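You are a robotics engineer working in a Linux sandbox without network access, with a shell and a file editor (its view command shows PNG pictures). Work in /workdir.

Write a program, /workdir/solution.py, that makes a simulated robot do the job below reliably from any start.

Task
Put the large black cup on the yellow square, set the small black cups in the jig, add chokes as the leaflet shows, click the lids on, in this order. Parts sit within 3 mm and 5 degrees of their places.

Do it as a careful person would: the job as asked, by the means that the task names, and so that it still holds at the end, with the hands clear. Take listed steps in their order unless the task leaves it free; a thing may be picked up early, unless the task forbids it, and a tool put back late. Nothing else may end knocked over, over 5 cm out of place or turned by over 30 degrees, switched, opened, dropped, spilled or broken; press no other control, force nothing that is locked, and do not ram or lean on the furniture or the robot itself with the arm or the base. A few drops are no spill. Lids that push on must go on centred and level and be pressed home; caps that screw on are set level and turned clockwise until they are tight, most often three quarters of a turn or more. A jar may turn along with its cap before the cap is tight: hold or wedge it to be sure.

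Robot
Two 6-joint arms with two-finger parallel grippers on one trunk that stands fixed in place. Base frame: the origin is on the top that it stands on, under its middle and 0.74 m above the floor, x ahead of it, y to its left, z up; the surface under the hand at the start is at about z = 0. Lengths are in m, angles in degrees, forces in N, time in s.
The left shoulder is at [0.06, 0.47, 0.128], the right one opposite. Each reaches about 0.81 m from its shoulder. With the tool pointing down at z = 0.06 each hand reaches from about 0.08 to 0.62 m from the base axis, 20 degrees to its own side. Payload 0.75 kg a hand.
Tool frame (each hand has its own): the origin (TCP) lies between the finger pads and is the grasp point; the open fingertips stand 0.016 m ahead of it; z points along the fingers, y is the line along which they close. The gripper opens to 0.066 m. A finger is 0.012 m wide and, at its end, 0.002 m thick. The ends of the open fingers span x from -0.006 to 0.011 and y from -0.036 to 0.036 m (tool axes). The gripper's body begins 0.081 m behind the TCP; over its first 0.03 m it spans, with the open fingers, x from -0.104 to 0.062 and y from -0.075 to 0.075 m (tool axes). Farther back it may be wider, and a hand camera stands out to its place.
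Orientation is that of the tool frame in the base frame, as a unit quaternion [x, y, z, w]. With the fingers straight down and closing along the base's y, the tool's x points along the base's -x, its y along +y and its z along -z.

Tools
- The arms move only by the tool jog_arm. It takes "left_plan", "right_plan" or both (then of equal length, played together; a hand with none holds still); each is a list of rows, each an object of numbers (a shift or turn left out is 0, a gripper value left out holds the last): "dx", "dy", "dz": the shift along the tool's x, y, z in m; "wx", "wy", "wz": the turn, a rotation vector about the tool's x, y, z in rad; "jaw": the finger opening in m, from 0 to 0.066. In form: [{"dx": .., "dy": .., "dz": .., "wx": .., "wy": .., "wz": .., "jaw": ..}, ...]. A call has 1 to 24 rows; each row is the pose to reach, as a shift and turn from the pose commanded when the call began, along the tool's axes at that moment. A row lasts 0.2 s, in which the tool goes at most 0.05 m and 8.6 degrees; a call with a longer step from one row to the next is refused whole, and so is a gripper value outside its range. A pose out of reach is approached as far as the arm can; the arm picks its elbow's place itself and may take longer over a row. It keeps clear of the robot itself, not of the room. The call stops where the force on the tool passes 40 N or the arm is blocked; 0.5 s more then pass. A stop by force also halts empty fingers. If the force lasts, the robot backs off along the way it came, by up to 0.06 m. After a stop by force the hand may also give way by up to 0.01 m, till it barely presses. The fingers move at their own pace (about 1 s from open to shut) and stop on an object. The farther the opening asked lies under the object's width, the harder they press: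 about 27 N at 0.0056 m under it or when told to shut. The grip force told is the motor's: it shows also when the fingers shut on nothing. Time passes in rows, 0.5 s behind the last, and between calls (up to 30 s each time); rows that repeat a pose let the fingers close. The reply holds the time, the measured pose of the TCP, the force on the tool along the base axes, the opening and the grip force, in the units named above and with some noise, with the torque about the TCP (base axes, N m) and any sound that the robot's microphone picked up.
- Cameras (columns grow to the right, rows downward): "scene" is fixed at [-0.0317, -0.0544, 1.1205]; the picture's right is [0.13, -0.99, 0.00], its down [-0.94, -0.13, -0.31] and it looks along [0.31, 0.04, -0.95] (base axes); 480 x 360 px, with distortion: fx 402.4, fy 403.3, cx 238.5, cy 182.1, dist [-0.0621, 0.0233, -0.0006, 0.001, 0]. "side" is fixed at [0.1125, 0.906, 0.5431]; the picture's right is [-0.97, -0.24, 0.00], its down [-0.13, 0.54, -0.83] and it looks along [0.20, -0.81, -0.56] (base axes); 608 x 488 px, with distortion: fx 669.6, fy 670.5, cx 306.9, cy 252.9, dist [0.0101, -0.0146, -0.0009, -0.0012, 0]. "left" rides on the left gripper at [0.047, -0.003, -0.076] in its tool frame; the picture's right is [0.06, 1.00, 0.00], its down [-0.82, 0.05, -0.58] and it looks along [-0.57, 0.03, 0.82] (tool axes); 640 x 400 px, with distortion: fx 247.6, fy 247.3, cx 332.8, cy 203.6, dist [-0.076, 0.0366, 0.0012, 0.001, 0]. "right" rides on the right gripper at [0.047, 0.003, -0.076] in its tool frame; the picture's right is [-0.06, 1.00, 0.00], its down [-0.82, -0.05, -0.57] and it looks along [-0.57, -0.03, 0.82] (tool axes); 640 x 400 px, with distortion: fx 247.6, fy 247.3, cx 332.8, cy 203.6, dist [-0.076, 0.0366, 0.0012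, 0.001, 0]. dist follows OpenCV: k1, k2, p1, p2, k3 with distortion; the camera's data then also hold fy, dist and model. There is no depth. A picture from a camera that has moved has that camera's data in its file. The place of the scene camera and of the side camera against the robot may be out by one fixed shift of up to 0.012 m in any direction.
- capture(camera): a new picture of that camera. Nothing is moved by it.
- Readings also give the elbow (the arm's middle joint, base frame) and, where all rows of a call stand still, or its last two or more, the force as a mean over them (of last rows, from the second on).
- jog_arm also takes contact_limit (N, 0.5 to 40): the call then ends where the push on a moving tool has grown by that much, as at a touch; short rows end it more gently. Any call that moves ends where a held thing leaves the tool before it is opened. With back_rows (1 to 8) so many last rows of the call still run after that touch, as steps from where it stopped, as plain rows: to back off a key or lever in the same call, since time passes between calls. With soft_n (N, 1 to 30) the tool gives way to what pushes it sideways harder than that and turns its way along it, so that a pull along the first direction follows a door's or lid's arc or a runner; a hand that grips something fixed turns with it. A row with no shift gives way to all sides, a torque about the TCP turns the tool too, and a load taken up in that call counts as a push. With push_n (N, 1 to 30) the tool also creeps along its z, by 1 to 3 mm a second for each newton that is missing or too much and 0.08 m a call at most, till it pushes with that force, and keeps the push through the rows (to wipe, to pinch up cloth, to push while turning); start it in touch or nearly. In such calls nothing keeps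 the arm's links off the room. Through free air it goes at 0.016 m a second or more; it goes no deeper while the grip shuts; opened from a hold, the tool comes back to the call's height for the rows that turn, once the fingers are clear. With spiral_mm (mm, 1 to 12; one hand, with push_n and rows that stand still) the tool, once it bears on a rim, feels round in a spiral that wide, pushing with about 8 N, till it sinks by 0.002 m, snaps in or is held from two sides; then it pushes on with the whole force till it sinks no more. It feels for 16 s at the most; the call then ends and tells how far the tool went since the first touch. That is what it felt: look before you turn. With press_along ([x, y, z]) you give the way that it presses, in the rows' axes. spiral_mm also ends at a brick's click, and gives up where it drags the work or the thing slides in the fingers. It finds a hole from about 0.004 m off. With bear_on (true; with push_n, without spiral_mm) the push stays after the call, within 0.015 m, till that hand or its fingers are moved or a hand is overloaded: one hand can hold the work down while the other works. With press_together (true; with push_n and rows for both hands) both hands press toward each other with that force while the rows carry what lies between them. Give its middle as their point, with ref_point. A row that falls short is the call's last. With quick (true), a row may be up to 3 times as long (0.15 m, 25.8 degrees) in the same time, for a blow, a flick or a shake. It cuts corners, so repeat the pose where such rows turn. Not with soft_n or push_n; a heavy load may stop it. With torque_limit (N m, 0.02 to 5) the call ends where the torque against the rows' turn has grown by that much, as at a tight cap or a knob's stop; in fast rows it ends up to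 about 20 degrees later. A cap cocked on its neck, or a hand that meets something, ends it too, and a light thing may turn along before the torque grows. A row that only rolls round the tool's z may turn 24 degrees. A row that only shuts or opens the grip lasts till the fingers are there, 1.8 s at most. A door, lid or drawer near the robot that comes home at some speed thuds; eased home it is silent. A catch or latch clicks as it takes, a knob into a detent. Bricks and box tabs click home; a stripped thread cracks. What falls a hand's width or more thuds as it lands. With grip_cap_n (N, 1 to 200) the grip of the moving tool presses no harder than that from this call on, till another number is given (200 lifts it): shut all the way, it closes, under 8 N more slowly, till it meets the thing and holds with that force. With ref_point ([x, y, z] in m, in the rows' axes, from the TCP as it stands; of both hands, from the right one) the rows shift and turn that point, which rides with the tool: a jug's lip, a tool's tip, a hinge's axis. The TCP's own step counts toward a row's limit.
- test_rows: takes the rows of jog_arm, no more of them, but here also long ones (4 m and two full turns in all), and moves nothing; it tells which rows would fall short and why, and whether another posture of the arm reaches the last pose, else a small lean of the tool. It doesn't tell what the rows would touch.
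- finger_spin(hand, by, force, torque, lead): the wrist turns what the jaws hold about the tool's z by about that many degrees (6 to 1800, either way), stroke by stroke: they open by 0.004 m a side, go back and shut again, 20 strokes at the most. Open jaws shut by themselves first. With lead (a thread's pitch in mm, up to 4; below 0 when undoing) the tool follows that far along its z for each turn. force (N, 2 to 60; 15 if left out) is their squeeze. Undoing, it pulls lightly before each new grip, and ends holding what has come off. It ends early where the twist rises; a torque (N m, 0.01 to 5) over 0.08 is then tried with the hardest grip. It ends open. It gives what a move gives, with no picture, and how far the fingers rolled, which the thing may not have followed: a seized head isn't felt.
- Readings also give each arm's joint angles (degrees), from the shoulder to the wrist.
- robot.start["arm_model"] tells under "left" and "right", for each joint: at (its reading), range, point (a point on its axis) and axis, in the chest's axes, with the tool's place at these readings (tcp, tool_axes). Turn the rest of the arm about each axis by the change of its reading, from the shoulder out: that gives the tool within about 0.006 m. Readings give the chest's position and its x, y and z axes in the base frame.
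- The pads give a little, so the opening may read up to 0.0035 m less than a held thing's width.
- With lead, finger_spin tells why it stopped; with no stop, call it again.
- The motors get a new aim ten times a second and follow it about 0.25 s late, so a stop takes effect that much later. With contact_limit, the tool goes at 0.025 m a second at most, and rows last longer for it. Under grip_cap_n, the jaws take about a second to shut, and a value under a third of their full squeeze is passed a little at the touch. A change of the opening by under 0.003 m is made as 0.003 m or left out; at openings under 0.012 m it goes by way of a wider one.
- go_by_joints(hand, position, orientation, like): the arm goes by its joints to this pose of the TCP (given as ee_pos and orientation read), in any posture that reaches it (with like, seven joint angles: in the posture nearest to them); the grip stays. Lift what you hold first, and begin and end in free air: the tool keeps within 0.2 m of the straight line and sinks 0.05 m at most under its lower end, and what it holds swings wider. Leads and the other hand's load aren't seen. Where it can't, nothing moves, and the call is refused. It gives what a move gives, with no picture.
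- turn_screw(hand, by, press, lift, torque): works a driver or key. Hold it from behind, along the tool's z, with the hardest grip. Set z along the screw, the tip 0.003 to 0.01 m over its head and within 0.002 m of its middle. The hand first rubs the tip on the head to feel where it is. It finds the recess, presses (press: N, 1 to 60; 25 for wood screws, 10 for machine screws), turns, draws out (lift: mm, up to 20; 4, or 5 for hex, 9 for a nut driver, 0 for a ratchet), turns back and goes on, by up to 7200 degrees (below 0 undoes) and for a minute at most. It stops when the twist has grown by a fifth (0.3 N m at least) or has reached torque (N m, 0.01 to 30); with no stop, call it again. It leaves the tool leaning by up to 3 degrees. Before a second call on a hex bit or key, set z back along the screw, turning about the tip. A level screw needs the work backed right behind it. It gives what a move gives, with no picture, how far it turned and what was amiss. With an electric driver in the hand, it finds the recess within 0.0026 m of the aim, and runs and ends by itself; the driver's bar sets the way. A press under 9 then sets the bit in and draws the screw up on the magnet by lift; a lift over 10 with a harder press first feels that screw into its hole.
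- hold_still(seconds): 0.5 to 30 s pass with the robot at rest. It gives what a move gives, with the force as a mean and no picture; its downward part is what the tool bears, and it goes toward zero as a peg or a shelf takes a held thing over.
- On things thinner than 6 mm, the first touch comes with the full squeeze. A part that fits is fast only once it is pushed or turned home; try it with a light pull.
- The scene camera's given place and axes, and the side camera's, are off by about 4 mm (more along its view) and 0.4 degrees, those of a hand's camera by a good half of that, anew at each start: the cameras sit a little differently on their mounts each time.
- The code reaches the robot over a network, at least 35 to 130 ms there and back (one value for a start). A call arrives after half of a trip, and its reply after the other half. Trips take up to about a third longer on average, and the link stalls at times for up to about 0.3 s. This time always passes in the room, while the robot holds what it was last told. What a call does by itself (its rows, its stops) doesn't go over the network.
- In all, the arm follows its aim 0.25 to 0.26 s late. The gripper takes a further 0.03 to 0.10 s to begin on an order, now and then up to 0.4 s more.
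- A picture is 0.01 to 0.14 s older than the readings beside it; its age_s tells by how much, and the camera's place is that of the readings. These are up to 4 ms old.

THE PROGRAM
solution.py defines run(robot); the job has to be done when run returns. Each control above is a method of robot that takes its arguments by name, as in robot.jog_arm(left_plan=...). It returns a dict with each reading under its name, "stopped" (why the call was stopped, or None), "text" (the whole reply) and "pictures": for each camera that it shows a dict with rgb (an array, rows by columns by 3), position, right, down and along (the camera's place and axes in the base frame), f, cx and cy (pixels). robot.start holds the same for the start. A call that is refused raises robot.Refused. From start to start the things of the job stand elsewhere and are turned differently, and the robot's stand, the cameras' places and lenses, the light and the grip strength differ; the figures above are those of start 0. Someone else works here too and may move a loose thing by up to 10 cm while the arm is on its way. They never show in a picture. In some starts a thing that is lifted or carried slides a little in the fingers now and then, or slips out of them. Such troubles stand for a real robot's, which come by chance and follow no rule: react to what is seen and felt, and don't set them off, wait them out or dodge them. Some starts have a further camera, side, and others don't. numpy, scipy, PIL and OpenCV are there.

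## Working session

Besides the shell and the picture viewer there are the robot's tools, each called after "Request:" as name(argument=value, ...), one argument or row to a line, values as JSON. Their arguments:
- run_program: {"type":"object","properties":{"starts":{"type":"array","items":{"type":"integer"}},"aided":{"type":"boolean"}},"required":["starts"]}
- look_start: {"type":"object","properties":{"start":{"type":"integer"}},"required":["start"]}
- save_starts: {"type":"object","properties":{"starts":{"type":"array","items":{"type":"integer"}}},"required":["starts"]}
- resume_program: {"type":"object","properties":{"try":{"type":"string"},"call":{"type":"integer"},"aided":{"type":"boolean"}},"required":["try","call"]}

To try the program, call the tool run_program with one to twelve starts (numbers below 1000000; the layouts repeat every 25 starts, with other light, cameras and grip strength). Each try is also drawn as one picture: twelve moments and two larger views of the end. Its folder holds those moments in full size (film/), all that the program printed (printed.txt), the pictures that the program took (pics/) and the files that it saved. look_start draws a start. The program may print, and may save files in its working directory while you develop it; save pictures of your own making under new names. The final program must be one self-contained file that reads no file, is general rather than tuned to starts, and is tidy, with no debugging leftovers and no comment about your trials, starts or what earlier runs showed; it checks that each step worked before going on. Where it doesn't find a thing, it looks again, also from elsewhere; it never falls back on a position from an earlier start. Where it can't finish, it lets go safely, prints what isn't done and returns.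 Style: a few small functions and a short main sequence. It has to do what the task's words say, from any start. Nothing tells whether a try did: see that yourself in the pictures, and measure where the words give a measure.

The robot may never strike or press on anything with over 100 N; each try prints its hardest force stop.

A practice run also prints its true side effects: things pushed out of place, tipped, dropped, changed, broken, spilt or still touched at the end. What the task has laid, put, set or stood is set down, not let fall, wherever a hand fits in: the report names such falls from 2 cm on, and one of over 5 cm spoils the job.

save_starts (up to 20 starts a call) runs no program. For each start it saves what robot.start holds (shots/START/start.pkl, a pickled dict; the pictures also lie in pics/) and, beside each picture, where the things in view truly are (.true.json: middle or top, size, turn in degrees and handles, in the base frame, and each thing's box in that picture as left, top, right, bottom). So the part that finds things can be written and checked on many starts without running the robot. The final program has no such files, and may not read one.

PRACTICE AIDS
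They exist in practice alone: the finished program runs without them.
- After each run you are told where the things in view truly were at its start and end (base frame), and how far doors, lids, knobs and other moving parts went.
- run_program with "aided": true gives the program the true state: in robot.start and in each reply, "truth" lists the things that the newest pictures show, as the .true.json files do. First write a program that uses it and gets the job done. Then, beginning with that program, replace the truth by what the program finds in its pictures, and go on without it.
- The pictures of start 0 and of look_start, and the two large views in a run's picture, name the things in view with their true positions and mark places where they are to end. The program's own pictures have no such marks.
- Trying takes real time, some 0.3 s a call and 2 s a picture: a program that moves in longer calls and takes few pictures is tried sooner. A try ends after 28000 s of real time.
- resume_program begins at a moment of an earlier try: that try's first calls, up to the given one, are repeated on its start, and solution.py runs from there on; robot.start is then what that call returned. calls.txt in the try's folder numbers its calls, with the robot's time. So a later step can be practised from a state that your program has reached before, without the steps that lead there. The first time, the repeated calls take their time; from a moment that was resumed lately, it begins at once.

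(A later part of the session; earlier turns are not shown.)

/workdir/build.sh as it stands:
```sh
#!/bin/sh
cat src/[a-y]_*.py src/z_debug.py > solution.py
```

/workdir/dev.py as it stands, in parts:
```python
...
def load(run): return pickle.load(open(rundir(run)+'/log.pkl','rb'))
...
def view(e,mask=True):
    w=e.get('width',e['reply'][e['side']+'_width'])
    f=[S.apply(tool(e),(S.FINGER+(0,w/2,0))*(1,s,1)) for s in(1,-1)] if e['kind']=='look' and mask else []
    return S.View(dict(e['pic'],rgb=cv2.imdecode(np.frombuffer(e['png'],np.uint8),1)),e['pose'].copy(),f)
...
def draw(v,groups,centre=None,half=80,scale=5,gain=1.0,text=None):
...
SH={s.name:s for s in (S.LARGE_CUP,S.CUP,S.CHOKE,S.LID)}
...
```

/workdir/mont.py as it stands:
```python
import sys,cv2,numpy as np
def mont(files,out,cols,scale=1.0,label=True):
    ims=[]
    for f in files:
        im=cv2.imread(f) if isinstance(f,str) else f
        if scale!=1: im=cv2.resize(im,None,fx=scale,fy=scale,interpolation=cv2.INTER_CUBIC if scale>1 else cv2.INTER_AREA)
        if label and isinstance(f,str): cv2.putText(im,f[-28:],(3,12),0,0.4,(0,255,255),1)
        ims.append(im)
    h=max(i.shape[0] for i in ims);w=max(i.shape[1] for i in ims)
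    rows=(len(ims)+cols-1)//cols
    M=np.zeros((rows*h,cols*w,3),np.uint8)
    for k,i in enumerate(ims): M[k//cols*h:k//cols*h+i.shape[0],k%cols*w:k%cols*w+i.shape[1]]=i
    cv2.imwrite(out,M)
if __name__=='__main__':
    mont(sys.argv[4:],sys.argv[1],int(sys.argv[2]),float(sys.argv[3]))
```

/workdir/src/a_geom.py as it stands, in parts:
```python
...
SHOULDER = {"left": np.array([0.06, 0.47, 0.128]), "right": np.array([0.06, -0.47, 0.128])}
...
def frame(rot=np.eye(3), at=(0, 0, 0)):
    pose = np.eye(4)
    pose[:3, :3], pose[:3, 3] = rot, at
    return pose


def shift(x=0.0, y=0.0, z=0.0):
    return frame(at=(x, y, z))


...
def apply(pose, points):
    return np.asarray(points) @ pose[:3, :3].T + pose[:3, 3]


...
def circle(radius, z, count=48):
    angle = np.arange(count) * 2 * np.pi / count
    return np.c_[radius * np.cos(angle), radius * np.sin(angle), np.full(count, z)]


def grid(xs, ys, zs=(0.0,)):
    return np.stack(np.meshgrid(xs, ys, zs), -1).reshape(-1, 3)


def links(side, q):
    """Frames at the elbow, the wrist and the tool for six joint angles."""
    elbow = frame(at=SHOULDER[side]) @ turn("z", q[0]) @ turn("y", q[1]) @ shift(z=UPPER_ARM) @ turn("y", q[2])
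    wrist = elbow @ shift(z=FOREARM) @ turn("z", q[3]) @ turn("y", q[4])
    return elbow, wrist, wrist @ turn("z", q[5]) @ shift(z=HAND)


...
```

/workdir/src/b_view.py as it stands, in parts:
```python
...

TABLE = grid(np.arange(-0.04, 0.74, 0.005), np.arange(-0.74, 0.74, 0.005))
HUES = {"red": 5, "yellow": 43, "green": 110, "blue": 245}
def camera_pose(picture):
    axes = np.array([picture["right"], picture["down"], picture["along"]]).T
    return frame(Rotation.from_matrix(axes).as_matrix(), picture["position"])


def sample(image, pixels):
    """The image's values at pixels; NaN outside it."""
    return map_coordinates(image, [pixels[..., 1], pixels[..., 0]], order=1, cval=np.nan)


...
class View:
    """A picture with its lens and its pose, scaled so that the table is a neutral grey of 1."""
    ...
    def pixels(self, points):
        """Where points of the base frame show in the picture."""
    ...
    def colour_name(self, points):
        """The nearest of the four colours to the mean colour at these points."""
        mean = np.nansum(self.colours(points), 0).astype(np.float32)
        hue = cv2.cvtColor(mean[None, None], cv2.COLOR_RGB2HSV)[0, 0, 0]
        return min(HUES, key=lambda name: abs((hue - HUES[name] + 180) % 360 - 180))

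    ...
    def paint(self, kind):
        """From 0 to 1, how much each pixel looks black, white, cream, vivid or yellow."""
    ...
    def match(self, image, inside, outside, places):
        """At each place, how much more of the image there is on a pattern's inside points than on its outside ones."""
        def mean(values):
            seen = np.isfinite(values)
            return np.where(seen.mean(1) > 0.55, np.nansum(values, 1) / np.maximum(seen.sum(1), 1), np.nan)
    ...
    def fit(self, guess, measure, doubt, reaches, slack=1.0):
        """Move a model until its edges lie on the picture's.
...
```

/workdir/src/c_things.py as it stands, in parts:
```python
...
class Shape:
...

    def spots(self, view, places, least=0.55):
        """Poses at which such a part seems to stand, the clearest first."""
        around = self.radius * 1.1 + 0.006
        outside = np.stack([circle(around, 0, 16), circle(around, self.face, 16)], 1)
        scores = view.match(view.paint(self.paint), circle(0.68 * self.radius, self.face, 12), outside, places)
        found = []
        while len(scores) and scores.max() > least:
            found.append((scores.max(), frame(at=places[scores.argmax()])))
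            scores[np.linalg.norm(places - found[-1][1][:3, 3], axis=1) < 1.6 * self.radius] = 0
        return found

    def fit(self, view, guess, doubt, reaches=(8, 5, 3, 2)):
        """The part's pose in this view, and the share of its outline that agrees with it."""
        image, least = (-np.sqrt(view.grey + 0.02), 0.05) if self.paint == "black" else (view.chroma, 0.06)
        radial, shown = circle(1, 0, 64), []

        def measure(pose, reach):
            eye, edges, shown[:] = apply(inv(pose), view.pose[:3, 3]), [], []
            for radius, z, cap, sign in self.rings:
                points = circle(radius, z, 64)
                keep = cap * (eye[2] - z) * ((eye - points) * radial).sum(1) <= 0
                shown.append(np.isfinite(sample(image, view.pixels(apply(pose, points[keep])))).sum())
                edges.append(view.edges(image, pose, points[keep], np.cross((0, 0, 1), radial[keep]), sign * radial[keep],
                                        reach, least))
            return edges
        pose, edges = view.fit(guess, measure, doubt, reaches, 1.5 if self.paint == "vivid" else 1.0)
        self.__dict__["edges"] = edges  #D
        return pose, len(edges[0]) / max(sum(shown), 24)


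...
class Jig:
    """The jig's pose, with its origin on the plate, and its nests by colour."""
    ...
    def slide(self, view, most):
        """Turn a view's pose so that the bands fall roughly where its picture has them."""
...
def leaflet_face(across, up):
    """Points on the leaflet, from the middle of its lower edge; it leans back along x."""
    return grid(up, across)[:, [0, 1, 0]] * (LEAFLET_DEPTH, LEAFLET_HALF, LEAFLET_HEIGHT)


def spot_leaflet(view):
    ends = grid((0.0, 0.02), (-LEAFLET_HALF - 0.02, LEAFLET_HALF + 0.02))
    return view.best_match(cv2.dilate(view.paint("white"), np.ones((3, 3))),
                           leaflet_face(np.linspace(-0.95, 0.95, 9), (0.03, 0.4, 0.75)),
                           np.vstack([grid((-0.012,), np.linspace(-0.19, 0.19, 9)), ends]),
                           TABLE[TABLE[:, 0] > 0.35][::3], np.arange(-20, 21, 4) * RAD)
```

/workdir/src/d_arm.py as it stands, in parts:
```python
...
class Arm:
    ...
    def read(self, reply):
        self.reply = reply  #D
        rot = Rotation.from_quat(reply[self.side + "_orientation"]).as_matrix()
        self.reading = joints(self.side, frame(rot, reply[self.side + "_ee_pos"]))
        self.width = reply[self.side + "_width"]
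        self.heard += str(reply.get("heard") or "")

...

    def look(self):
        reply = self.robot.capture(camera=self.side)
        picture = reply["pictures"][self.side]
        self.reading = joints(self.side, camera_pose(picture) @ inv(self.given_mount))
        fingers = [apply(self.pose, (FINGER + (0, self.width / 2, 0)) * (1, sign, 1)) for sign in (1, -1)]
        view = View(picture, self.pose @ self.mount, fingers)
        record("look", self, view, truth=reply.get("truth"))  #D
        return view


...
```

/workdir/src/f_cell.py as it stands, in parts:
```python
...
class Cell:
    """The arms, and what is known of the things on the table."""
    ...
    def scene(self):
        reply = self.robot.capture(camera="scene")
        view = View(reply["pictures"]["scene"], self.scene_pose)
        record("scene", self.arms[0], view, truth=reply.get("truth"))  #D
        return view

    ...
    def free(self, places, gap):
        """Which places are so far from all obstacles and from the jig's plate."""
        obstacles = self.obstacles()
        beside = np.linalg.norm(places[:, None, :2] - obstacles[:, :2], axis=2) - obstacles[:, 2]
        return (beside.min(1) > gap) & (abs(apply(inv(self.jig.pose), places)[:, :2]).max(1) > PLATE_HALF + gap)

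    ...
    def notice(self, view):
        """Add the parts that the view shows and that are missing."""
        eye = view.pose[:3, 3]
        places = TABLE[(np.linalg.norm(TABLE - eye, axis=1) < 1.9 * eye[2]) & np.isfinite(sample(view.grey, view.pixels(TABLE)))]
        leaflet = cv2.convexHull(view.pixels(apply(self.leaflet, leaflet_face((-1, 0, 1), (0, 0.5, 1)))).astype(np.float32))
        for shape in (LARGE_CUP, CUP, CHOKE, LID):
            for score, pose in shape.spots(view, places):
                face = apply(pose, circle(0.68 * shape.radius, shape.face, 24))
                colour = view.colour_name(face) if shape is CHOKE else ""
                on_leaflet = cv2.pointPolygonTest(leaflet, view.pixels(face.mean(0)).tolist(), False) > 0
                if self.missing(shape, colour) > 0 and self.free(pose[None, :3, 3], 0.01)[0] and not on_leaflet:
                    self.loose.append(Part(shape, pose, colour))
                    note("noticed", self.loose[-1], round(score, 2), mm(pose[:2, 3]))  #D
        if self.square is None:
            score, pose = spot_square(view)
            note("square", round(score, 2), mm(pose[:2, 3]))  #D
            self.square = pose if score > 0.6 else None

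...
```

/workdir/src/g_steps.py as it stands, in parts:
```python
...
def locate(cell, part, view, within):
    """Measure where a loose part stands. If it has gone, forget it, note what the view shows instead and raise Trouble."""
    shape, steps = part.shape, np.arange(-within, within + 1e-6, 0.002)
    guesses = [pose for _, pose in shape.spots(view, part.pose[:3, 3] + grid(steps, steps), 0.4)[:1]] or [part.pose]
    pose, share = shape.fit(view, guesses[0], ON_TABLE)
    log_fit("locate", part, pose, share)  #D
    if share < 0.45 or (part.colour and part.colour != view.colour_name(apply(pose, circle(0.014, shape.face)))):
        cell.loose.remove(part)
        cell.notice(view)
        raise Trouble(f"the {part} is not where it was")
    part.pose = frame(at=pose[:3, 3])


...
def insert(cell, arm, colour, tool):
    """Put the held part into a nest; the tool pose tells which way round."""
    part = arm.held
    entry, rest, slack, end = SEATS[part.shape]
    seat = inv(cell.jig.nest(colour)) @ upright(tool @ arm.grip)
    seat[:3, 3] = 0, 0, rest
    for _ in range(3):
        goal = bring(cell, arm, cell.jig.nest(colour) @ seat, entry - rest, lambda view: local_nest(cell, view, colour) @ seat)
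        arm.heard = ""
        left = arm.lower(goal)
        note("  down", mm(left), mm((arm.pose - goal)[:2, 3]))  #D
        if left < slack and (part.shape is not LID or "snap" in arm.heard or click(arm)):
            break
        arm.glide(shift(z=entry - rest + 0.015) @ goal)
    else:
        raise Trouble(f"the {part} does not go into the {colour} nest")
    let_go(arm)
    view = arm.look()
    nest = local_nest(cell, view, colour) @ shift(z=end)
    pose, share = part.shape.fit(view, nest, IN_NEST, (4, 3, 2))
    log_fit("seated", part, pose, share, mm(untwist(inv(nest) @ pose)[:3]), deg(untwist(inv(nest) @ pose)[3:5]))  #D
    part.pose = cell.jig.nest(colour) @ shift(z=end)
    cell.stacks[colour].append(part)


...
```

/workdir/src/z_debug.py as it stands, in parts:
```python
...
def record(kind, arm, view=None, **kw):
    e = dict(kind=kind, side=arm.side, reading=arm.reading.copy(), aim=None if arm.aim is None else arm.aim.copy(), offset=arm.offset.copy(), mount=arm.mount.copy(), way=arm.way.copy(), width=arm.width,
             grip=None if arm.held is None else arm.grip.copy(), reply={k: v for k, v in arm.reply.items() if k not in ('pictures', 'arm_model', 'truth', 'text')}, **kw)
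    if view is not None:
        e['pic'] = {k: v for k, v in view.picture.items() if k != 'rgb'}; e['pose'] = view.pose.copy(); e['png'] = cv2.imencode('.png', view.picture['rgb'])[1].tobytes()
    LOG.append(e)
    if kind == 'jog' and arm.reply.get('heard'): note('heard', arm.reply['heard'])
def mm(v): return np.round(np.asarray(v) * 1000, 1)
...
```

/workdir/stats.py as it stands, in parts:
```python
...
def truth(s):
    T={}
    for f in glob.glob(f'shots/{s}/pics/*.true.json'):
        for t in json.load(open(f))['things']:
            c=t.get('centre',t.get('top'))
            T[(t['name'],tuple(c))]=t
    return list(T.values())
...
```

Request:
run_program(
  starts=[2,3],
  aided=true,
)

```text
start 2: the program ran to its end; ended at 189 s after 87 calls; force stops 0; side effects: none; picture: runs/009_start2/film.png
truly, at the start (base frame, m): large black cup middle [0.536, -0.105, 0.063], turned 41.0 degrees; yellow square top [0.396, -0.33, 0.0], turned -90.0 degrees; small black cup middle [0.346, 0.264, 0.018], turned 95.0 degrees; red choke middle [0.444, 0.458, 0.011], turned 81.0 degrees; small black cup middle [0.083, 0.194, 0.018], turned -61.0 degrees; blue choke middle [0.349, 0.336, 0.011], turned 21.0 degrees; small black cup middle [0.193, 0.254, 0.018], turned 95.0 degrees; yellow choke middle [0.266, 0.331, 0.011], turned -119.0 degrees; small black cup middle [0.448, 0.152, 0.018], turned 81.0 degrees; green choke middle [0.116, 0.08, 0.011], turned 114.0 degrees; cream lid middle [0.139, -0.208, 0.012], turned 162.0 degrees; cream lid middle [0.162, -0.117, 0.012], turned 126.0 degrees; cream lid middle [0.265, -0.423, 0.012], turned 101.0 degrees; cream lid middle [0.325, -0.166, 0.012], turned -154.0 degrees; leaflet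 middle [0.608, 0.281, 0.133], turned -93.0 degrees
truly, at the end (base frame, m): large black cup middle [0.536, -0.105, 0.063], turned 41.0 degrees; yellow square top [0.396, -0.33, 0.0], turned -90.0 degrees; small black cup middle [0.346, 0.264, 0.018], turned 95.0 degrees; red choke middle [0.444, 0.458, 0.011], turned 81.0 degrees; small black cup middle [0.083, 0.194, 0.018], turned -61.0 degrees; blue choke middle [0.349, 0.336, 0.011], turned 21.0 degrees; small black cup middle [0.193, 0.254, 0.018], turned 95.0 degrees; yellow choke middle [0.266, 0.331, 0.011], turned -119.0 degrees; small black cup middle [0.448, 0.152, 0.018], turned 81.0 degrees; green choke middle [0.116, 0.08, 0.011], turned 114.0 degrees; cream lid middle [0.139, -0.208, 0.012], turned 162.0 degrees; cream lid middle [0.162, -0.117, 0.012], turned 126.0 degrees; cream lid middle [0.265, -0.423, 0.012], turned 101.0 degrees; cream lid middle [0.325, -0.166, 0.012], turned -154.0 degrees; leaflet middle [0.608, 0.281, 0.133], turned -93.0 degrees; masking tape middle [0.606, -0.42, 0.013], turned -90.0 degrees
ge cup is not where it was
[47]   square 60 [ 399.3 -327.2    0.1]
[47] large cup off 266.4
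[47] MOVE large cup right cost 1.2 tilt 10 [ 39.  49.  43.   9.  83. -60.] [ 32.   9. 103.   1.  58.  -6.]
[50]   locate large cup [520.6 -73.9  -0.1] 0.20 | vs truth [-15.4  31.2  -0.6] tilt 0
[50] noticed large cup 0.74 [530. -70.]
[50] TROUBLE the large cup is not where it was
[53]   square 66 [ 399.8 -326.6   -1.3]
[53] large cup off 287.7
[53] MOVE large cup right cost 1.8 tilt 20 [ 40.  48.  46.  15.  72. -48.] [ 32.   4. 111.   3.  46.  -8.]
[55]   locate large cup [533.5 -61.7   0.5] 0.16 | vs truth [-2.5 43.3 -0. ] tilt 0
[55] TROUBLE the large cup is not where it was
[56] noticed large cup 0.82 [ 530. -115.]
[58]   square 79 [ 400.  -326.5   -2.5]
[58] large cup off 248.3
[58] MOVE large cup right cost 0.8 tilt 10 [ 38.  46.  48.   9.  81. -60.] [ 32.   9. 103.   1.  58.  -6.]
[61]   locate large cup [532.7 -91.5  -0.7] 0.14 | vs truth [-3.3 13.5 -1.2] tilt 0
[61] noticed large cup 1.0 [535. -90.]
[61] TROUBLE the large cup is not where it was
[64]   square 79 [ 400.  -326.5   -2.6]
[64] large cup off 272.3
[64] MOVE large cup right cost 1.6 tilt 20 [ 38.  46.  50.  15.  70. -48.] [ 32.   4. 111.   3.  46.  -8.]
[66]   locate large cup [534.1 -96.8  -0.4] 0.13 | vs truth [-1.9  8.2 -0.9] tilt 0
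[66] TROUBLE the large cup is not where it was
[67] noticed large cup 0.77 [ 520. -100.]
[69]   square 80 [ 400.1 -326.5   -2.7]
[69] large cup off 256.3
[69] MOVE large cup right cost 0.8 tilt 10 [38. 46. 48. -9. 81. 60.] [ 14.   9. 103.  -1.  58.   6.]
[71]   locate large cup [ 541.2 -113.    -0.5] 0.32 | vs truth [ 5.2 -8.  -1. ] tilt 0
[71] noticed large cup 1.0 [ 545. -115.]
[71] TROUBLE the large cup is not where it was
[73]   square 79 [ 399.9 -326.4   -2.8]
[73] large cup off 256.4
[73] MOVE large cup right cost 1.2 tilt 10 [ 37.  49.  43.   9.  83. -60.] [ 32.   9. 103.   1.  58.  -6.]
[76]   locate large cup [529.4 -95.2  -0.8] 0.19 | vs truth [-6.6  9.8 -1.3] tilt 0
[76] noticed large cup 1.0 [535. -95.]
[76] TROUBLE the large cup is not where it was
[80]   square 79 [ 400.1 -326.3   -2.9]
[80] large cup off 267.8
[80] MOVE large cup right cost 1.4 tilt 10 [ 39.  50.  41.   9.  84. -60.] [ 32.   9. 103.   1.  58.  -6.]
[83]   locate large cup [522.7 -81.8   1.2] 0.14 | vs truth [-13.2  23.3   0.7] tilt 0
[83] noticed large cup 0.83 [525. -75.]
[83] TROUBLE the large cup is not where it was
Not done: the large cup is not where it was
[84] cpu 8 clock 49.6

start 3: the program ran to its end; ended at 119 s after 63 calls; force stops 0; side effects: none; picture: runs/009_start3/film.png
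truly, at the start (base frame, m): large black cup middle [0.636, -0.009, 0.063], turned 175.0 degrees; yellow square top [0.396, -0.23, 0.0], turned -90.0 degrees; small black cup middle [0.444, 0.241, 0.018], turned 34.0 degrees; red choke middle [0.287, 0.417, 0.011], turned -163.0 degrees; small black cup middle [0.225, 0.273, 0.018], turned -61.0 degrees; blue choke middle [0.443, 0.376, 0.011], turned 173.0 degrees; small black cup middle [0.341, 0.28, 0.018], turned -100.0 degrees; yellow choke middle [0.156, 0.614, 0.011], turned -121.0 degrees; small black cup middle [0.059, 0.199, 0.018], turned -136.0 degrees; green choke middle [0.406, 0.561, 0.011], turned 109.0 degrees; cream lid middle [0.508, -0.145, 0.012], turned -144.0 degrees; cream lid middle [0.403, -0.084, 0.012], turned -136.0 degrees; cream lid middle [0.28, -0.152, 0.012], turned 125.0 degrees; cream lid middle [0.148, -0.196, 0.012], turned 130.0 degrees; leaflet middle [0.61, 0.365, 0.133], turned -89.0 degrees; masking tape middle [0.606, -0.32, 0.013], turned -90.0 degrees
truly, at the end (base frame, m): large black cup middle [0.636, -0.009, 0.063], turned 175.0 degrees; yellow square top [0.396, -0.23, 0.0], turned -90.0 degrees; small black cup middle [0.444, 0.241, 0.018], turned 34.0 degrees; red choke middle [0.287, 0.417, 0.011], turned -163.0 degrees; small black cup middle [0.225, 0.273, 0.018], turned -61.0 degrees; blue choke middle [0.443, 0.376, 0.011], turned 173.0 degrees; small black cup middle [0.341, 0.28, 0.018], turned -100.0 degrees; yellow choke middle [0.156, 0.614, 0.011], turned -121.0 degrees; small black cup middle [0.059, 0.199, 0.018], turned -136.0 degrees; green choke middle [0.406, 0.561, 0.011], turned 109.0 degrees; cream lid middle [0.508, -0.145, 0.012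], turned -144.0 degrees; cream lid middle [0.403, -0.084, 0.012], turned -136.0 degrees; cream lid middle [0.28, -0.152, 0.012], turned 125.0 degrees; cream lid middle [0.148, -0.196, 0.012], turned 130.0 degrees; leaflet middle [0.61, 0.365, 0.133], turned -89.0 degrees; masking tape middle [0.606, -0.32, 0.013], turned -90.0 degrees
[3] jig 0.5683257977167765 [300.  90.   6.] ['green', 'blue', 'yellow', 'red']
[3] leaflet 0.9726025569553559 [515. 365.   0.] 0.0
[6] left 20 245
[8] left -10 286
[10] left -20 306
[13] left 50 287
[15] left 60 237
[17] left 110 279
[19] left 70 301
[23] right 50 251
[25] right 60 218
[27] right 110 197
[29] right 70 281
[29] calibrated 0.15510552705390676 [298.2 101.4   6. ] [(array([-0.6,  0.1, -0. ,  1.5, -0.6,  0.5]), array([ 49.4,  -0.8, -79.2])), (array([-1.1, -0.3,  0.1,  3.3, -0.7,  1.7]), array([ 47.3,   3.1, -76.1]))]
[33] noticed large cup 0.99 [655.  -5.]
[33] noticed small cup 1.0 [445. 245.]
[33] noticed small cup 0.98 [345. 280.]
[33] noticed small cup 0.71 [ 265. -610.]
[33] noticed small cup 0.65 [225. 275.]
[33] noticed red choke 1.0 [290. 420.]
[33] noticed yellow choke 0.8 [ 735. -415.]
[33] noticed lid 0.98 [ 285. -150.]
[33] noticed lid 0.97 [ 155. -195.]
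[33] noticed lid 0.96 [405. -80.]
[33] noticed lid 0.94 [ 515. -145.]
[33] square 0.94 [ 395. -225.]
[35] noticed green choke 0.58 [410. 560.]
[44] noticed blue choke 0.61 [440. 385.]
[46]   square 80 [ 402.5 -223.7   -0.6]
[46] large cup off 334.0
[46] TROUBLE the large cup is out of reach
[48]   square 74 [ 402.6 -223.8   -0.4]
[48] large cup off 334.1
[48] TROUBLE the large cup is out of reach
[50]   square 79 [ 402.5 -223.6   -0.5]
[50] large cup off 334.0
[50] TROUBLE the large cup is out of reach
[52]   square 76 [ 402.8 -223.7   -0.6]
[52] large cup off 333.8
[52] TROUBLE the large cup is out of reach
[54]   square 74 [ 402.6 -223.6   -0.8]
[54] large cup off 333.9
[54] TROUBLE the large cup is out of reach
[56]   square 76 [ 402.5 -223.7   -0.6]
[56] large cup off 334.1
[56] TROUBLE the large cup is out of reach
[58]   square 79 [ 402.3 -223.7   -0.9]
[58] large cup off 334.2
[58] TROUBLE the large cup is out of reach
[60]   square 76 [ 402.6 -223.8   -0.5]
[60] large cup off 334.0
[60] TROUBLE the large cup is out of reach
Not done: the large cup is out of reach
[60] cpu 7 clock 104.5
```

```bash
cd /workdir; head -45 runs/009_start2/printed.txt | cut -c1-250; python dev.py 009_start2 3 1 33-76
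```

```text
[2] jig 0.7682027816772461 [295.   5.   6.] ['green', 'blue', 'yellow', 'red']
[2] leaflet 0.9904522171928587 [505. 280.   0.] -4.0
[5] left 20 248
[7] left -10 276
[9] left -20 302
[12] left 50 289
[14] left 60 247
[16] left 110 268
[18] left 70 304
[22] right 20 231
[24] right -10 288
[26] right -20 301
[29] right 50 244
[31] right 60 214
[33] right 110 196
[35] right 70 267
[35] calibrated 0.1739411886302065 [296.1  -0.6   6.1] [(array([ 1.4, -0.4, -0.3, -3.4,  1.5,  1.5]), array([ 48. ,  -3.5, -76.3])), (array([ 0.2,  0.3,  0. , -1.1,  0.1,  0.4]), array([ 47.4,   0.9, -74.6]))]
[39] noticed large cup 1.0 [ 530. -120.]
[39] noticed small cup 1.0 [445. 150.]
[39] noticed small cup 1.0 [195. 250.]
[39] noticed small cup 1.0 [345. 260.]
[39] noticed small cup 1.0 [ 85. 195.]
[39] noticed yellow choke 1.0 [265. 325.]
[39] noticed red choke 0.74 [445. 445.]
[39] noticed green choke 0.72 [115.  80.]
[39] noticed blue choke 0.57 [350. 330.]
[39] noticed lid 1.0 [ 135. -210.]
[39] noticed lid 1.0 [ 160. -120.]
[39] noticed lid 1.0 [ 320. -170.]
[39] noticed lid 0.95 [ 255. -425.]
[39] square 0.97 [ 395. -330.]
[41]   square 60 [ 399.1 -327.3    0.1]
[41] large cup off 245.1
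[41] MOVE large cup right cost 0.7 tilt 10 [ 37.  45.  50.   9.  80. -61.] [ 32.   9. 103.   1.  58.  -6.]
[44]   locate large cup [530.7 -95.4  -0.7] 0.23 | vs truth [-5.3  9.6 -1.2] tilt 0
[44] noticed large cup 1.0 [530. -95.]
[44] TROUBLE the large cup is not where it was
[47]   square 60 [ 399.3 -327.2    0.1]
[47] large cup off 266.4
[47] MOVE large cup right cost 1.2 tilt 10 [ 39.  49.  43.   9.  83. -60.] [ 32.   9. 103.   1.  58.  -6.]
[50]   locate large cup [520.6 -73.9  -0.1] 0.20 | vs truth [-15.4  31.2  -0.6] tilt 0
[50] noticed large cup 0.74 [530. -70.]
[50] TROUBLE the large cup is not where it was
[53]   square 66 [ 399.8 -326.6   -1.3]
[53] large cup off 287.7
```

View /workdir/v/a.png

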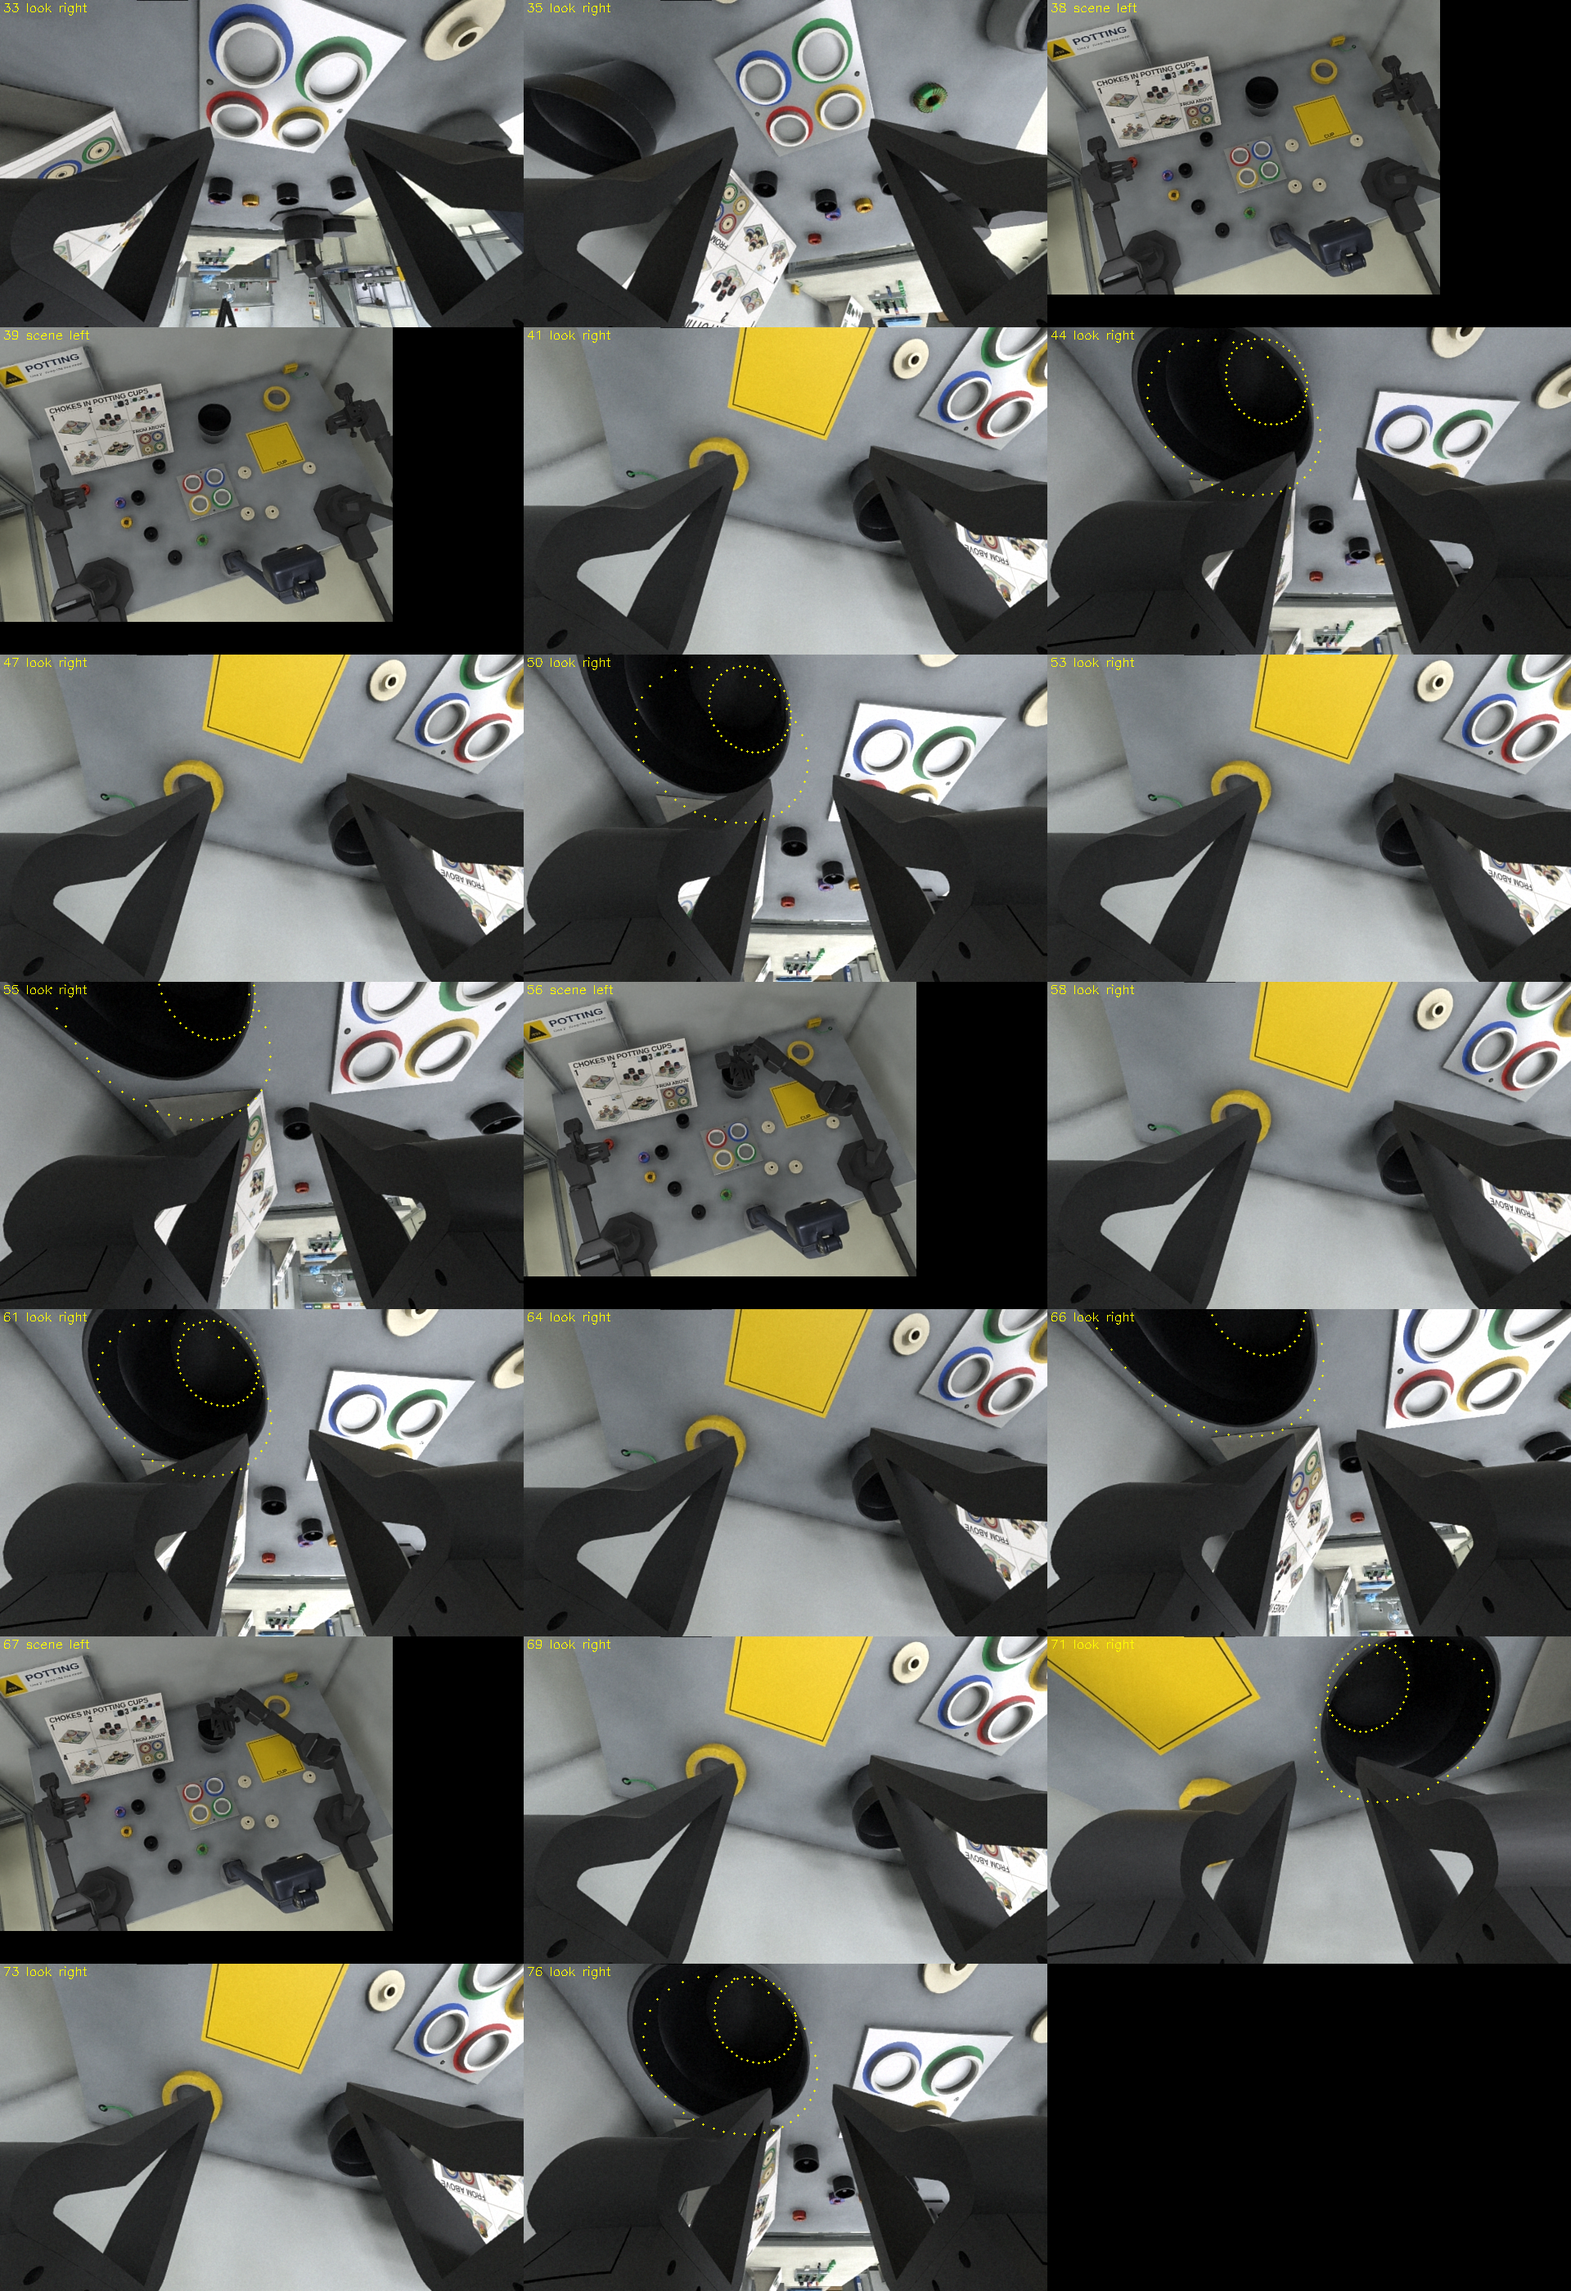

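```bash
cd /workdir; python - <<'E'
import re
def sub(p,a,b):
    s=open(p).read();assert a in s,(p,a);open(p,'w').write(s.replace(a,b))
sub('src/c_things.py','''        around = self.radius * 1.1 + 0.006
        outside = np.stack([circle(around, 0, 16), circle(around, self.face, 16)], 1)
        scores = view.match(view.paint(self.paint), circle(0.68 * self.radius, self.face, 12), outside, places)
        found = []
        while len(scores) and scores.max() > least:
            found.append((scores.max(), frame(at=places[scores.argmax()])))
            scores[np.linalg.norm(places - found[-1][1][:3, 3], axis=1) < 1.6 * self.radius] = 0
        return found
''','''        outside = np.stack([circle(radius + 0.007, z, 16) for radius, z, _, _ in self.rings[:2]], 1)
        scores = view.match(view.paint(self.paint), self.top(), outside, places)
        found = []
        while len(scores) and scores.max() > least:
            near = np.linalg.norm(places - places[scores.argmax()], axis=1) < 1.6 * self.radius
            found.append((scores.max(), frame(at=places[near & (scores > scores.max() - 0.04)].mean(0))))
            scores[near] = 0
        return found
''')
sub('src/c_things.py','''    def spots(self''','''    def top(self):
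        """Points on the face that shows from above."""
        return np.vstack([circle(0.6 * self.radius, self.face, 7), circle(0.82 * self.radius, self.face, 11)])

    def spots(self''')
sub('src/c_things.py','''    def fit(self, view, guess, doubt, reaches=(8, 5, 3, 2)):''','''    def fit(self, view, guess, doubt):''')
sub('src/c_things.py','''        pose, edges = view.fit(guess, measure, doubt, reaches, 1.5''','''        widest = 1.5 * doubt[0] * view.focal[0] / np.linalg.norm(apply(guess, (0, 0, self.face)) - view.pose[:3, 3])
        reaches = np.geomspace(max(widest, 3), 2, 5).round()
        pose, edges = view.fit(guess, measure, doubt, reaches, 1.5''')
sub('src/g_steps.py',"IN_NEST, (4, 3, 2))","IN_NEST)")
sub('src/g_steps.py',"view.colour_name(apply(pose, circle(0.014, shape.face)))","view.colour_name(apply(pose, shape.top()))")
sub('src/f_cell.py',"face = apply(pose, circle(0.68 * shape.radius, shape.face, 24))","face = apply(pose, shape.top())")
sub('src/b_view.py',"np.arange(-0.04, 0.74, 0.005)","np.arange(-0.04, 0.7, 0.005)")
sub('src/d_arm.py','''    def look(self):''','''    def outlines(self):
        """Boxes round the upper arm, the forearm and the hand."""
        elbow, wrist, tool = links(self.side, self.q)
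        cube = 0.035 * grid((-1, 1), (-1, 1), (-1, 1))
        ends = [SHOULDER[self.side] + cube, elbow[:3, 3] + 1.5 * cube, wrist[:3, 3] + cube]
        hand = np.vstack([grid((-0.03, 0.05), (-0.08, 0.08), (-0.12, -0.06)), grid((-0.12,), (-0.035, 0.035), (-0.16, -0.08)),
                          grid((0,), (-0.04, 0.04), (0.02,))])
        return [np.vstack(ends[:2]), np.vstack(ends[1:]), np.vstack([ends[2], apply(tool, hand)])]

    def look(self):''')
sub('src/f_cell.py','''view = View(reply["pictures"]["scene"], self.scene_pose)''','''view = View(reply["pictures"]["scene"], self.scene_pose, [box for arm in self.arms for box in arm.outlines()])''')
sub('src/f_cell.py','''record("scene", self.arms[0], view,''','''record("scene", self.arms[0], view, hidden=[box for arm in self.arms for box in arm.outlines()],''')
sub('dev.py','''if e['kind']=='look' and mask else []''','''if e['kind']=='look' and mask else e.get('hidden',[]) if mask else []''')
E
./build.sh; cat > t11.py <<'E'
from dev import *
from stats import truth
import time
S.note=lambda *a:None
class R: pass
ims=[];allt={};fp=[]
def kind(n): return 'choke' if 'choke' in n else {'large black cup':'large cup','small black cup':'small cup','cream lid':'lid'}.get(n)
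for s in range(40):
    r=R();r.start=st=pickle.load(open(f'shots/{s}/start.pkl','rb'));p=st['pictures']['scene'];T=truth(s)
    c=S.Cell(r);v=S.View(p,S.camera_pose(p),[b for a in c.arms for b in a.outlines()])
    sq=[t for t in T if t['name']=='yellow square'][0]['top']
    c.jig=S.Jig(S.shift(.296,sq[1]+.33,.006),{k:np.array([x,y,0])*.045 for k,(x,y) in {'red':(1,1),'blue':(1,-1),'yellow':(-1,1),'green':(-1,-1)}.items()})
    v0=S.View(p,S.camera_pose(p));c.jig.slide(v0,12);v.pose=v0.pose;c.leaflet=S.spot_leaflet(v0)[1]
    leaflet = cv2.convexHull(v.pixels(S.apply(c.leaflet, S.leaflet_face((-1, 0, 1), (0, 0.5, 1)))).astype(np.float32))
    for sh in SH.values():
        D=sh.spots(v,S.TABLE,0.3);used=set()
        for t in T:
            if kind(t['name'])!=sh.name: continue
            vis=np.isfinite(S.sample(v.grey,v.pixels(S.circle(sh.radius,sh.face)+[*t['centre'][:2],0]))).mean()
            m=[(i,d) for i,d in enumerate(D) if np.linalg.norm(d[1][:2,3]-t['centre'][:2])<0.03]
            used|={i for i,_ in m}
            if vis>.95:
                sc,e=(m[0][1][0],np.linalg.norm(m[0][1][1][:2,3]-t['centre'][:2])) if m else (0,0)
                allt.setdefault(t['name'],[]).append((sc,e))
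                if m and sh is S.CHOKE and v.colour_name(S.apply(m[0][1][1],sh.top())) not in t['name']: print('colour wrong',s,t['name'])
                if sc<.6: ims.append(draw(v,[],v.pixels(t['centre']),25,3,text=f"{s} miss {sc:.2f}"))
        for i,(sc,pose) in enumerate(D):
            px=v.pixels(S.apply(pose,(0,0,sh.face)))
            if i not in used and sc>.45 and c.free(pose[None,:3,3],.01)[0] and cv2.pointPolygonTest(leaflet,px.tolist(),False)<0:
                ims.append(draw(v,[(px,(0,0,255))],px,25,3,text=f"{s} {sh.name} {sc:.2f}"))
for k,a in allt.items(): a=np.array(a);print(k,len(a),np.percentile(a[:,0],[0,5,25,50]),S.mm(np.percentile(a[:,1],[50,95,100])))
mont(ims[:96],'v/a.png',12)
E
python t11.py
```

```text
small black cup 95 [0.4055 0.6515 0.9521 0.9761] [ 4.1  8.1 11.7]
yellow choke 20 [0.9603 0.9624 0.9846 0.991 ] [4.3 7.7 8.1]
green choke 21 [0.     0.3416 0.3881 0.5018] [ 4.9  8.9 12.4]
cream lid 100 [0.6094 0.782  0.8834 0.943 ] [3.8 6.  7.3]
red choke 25 [0.9124 0.9341 0.986  0.9958] [4.1 8.8 9.4]
large black cup 17 [0.805  0.8316 0.9503 0.9822] [3.9 5.9 6.1]
blue choke 15 [0.     0.2414 0.4786 0.5427] [4.5 8.3 8.7]
```

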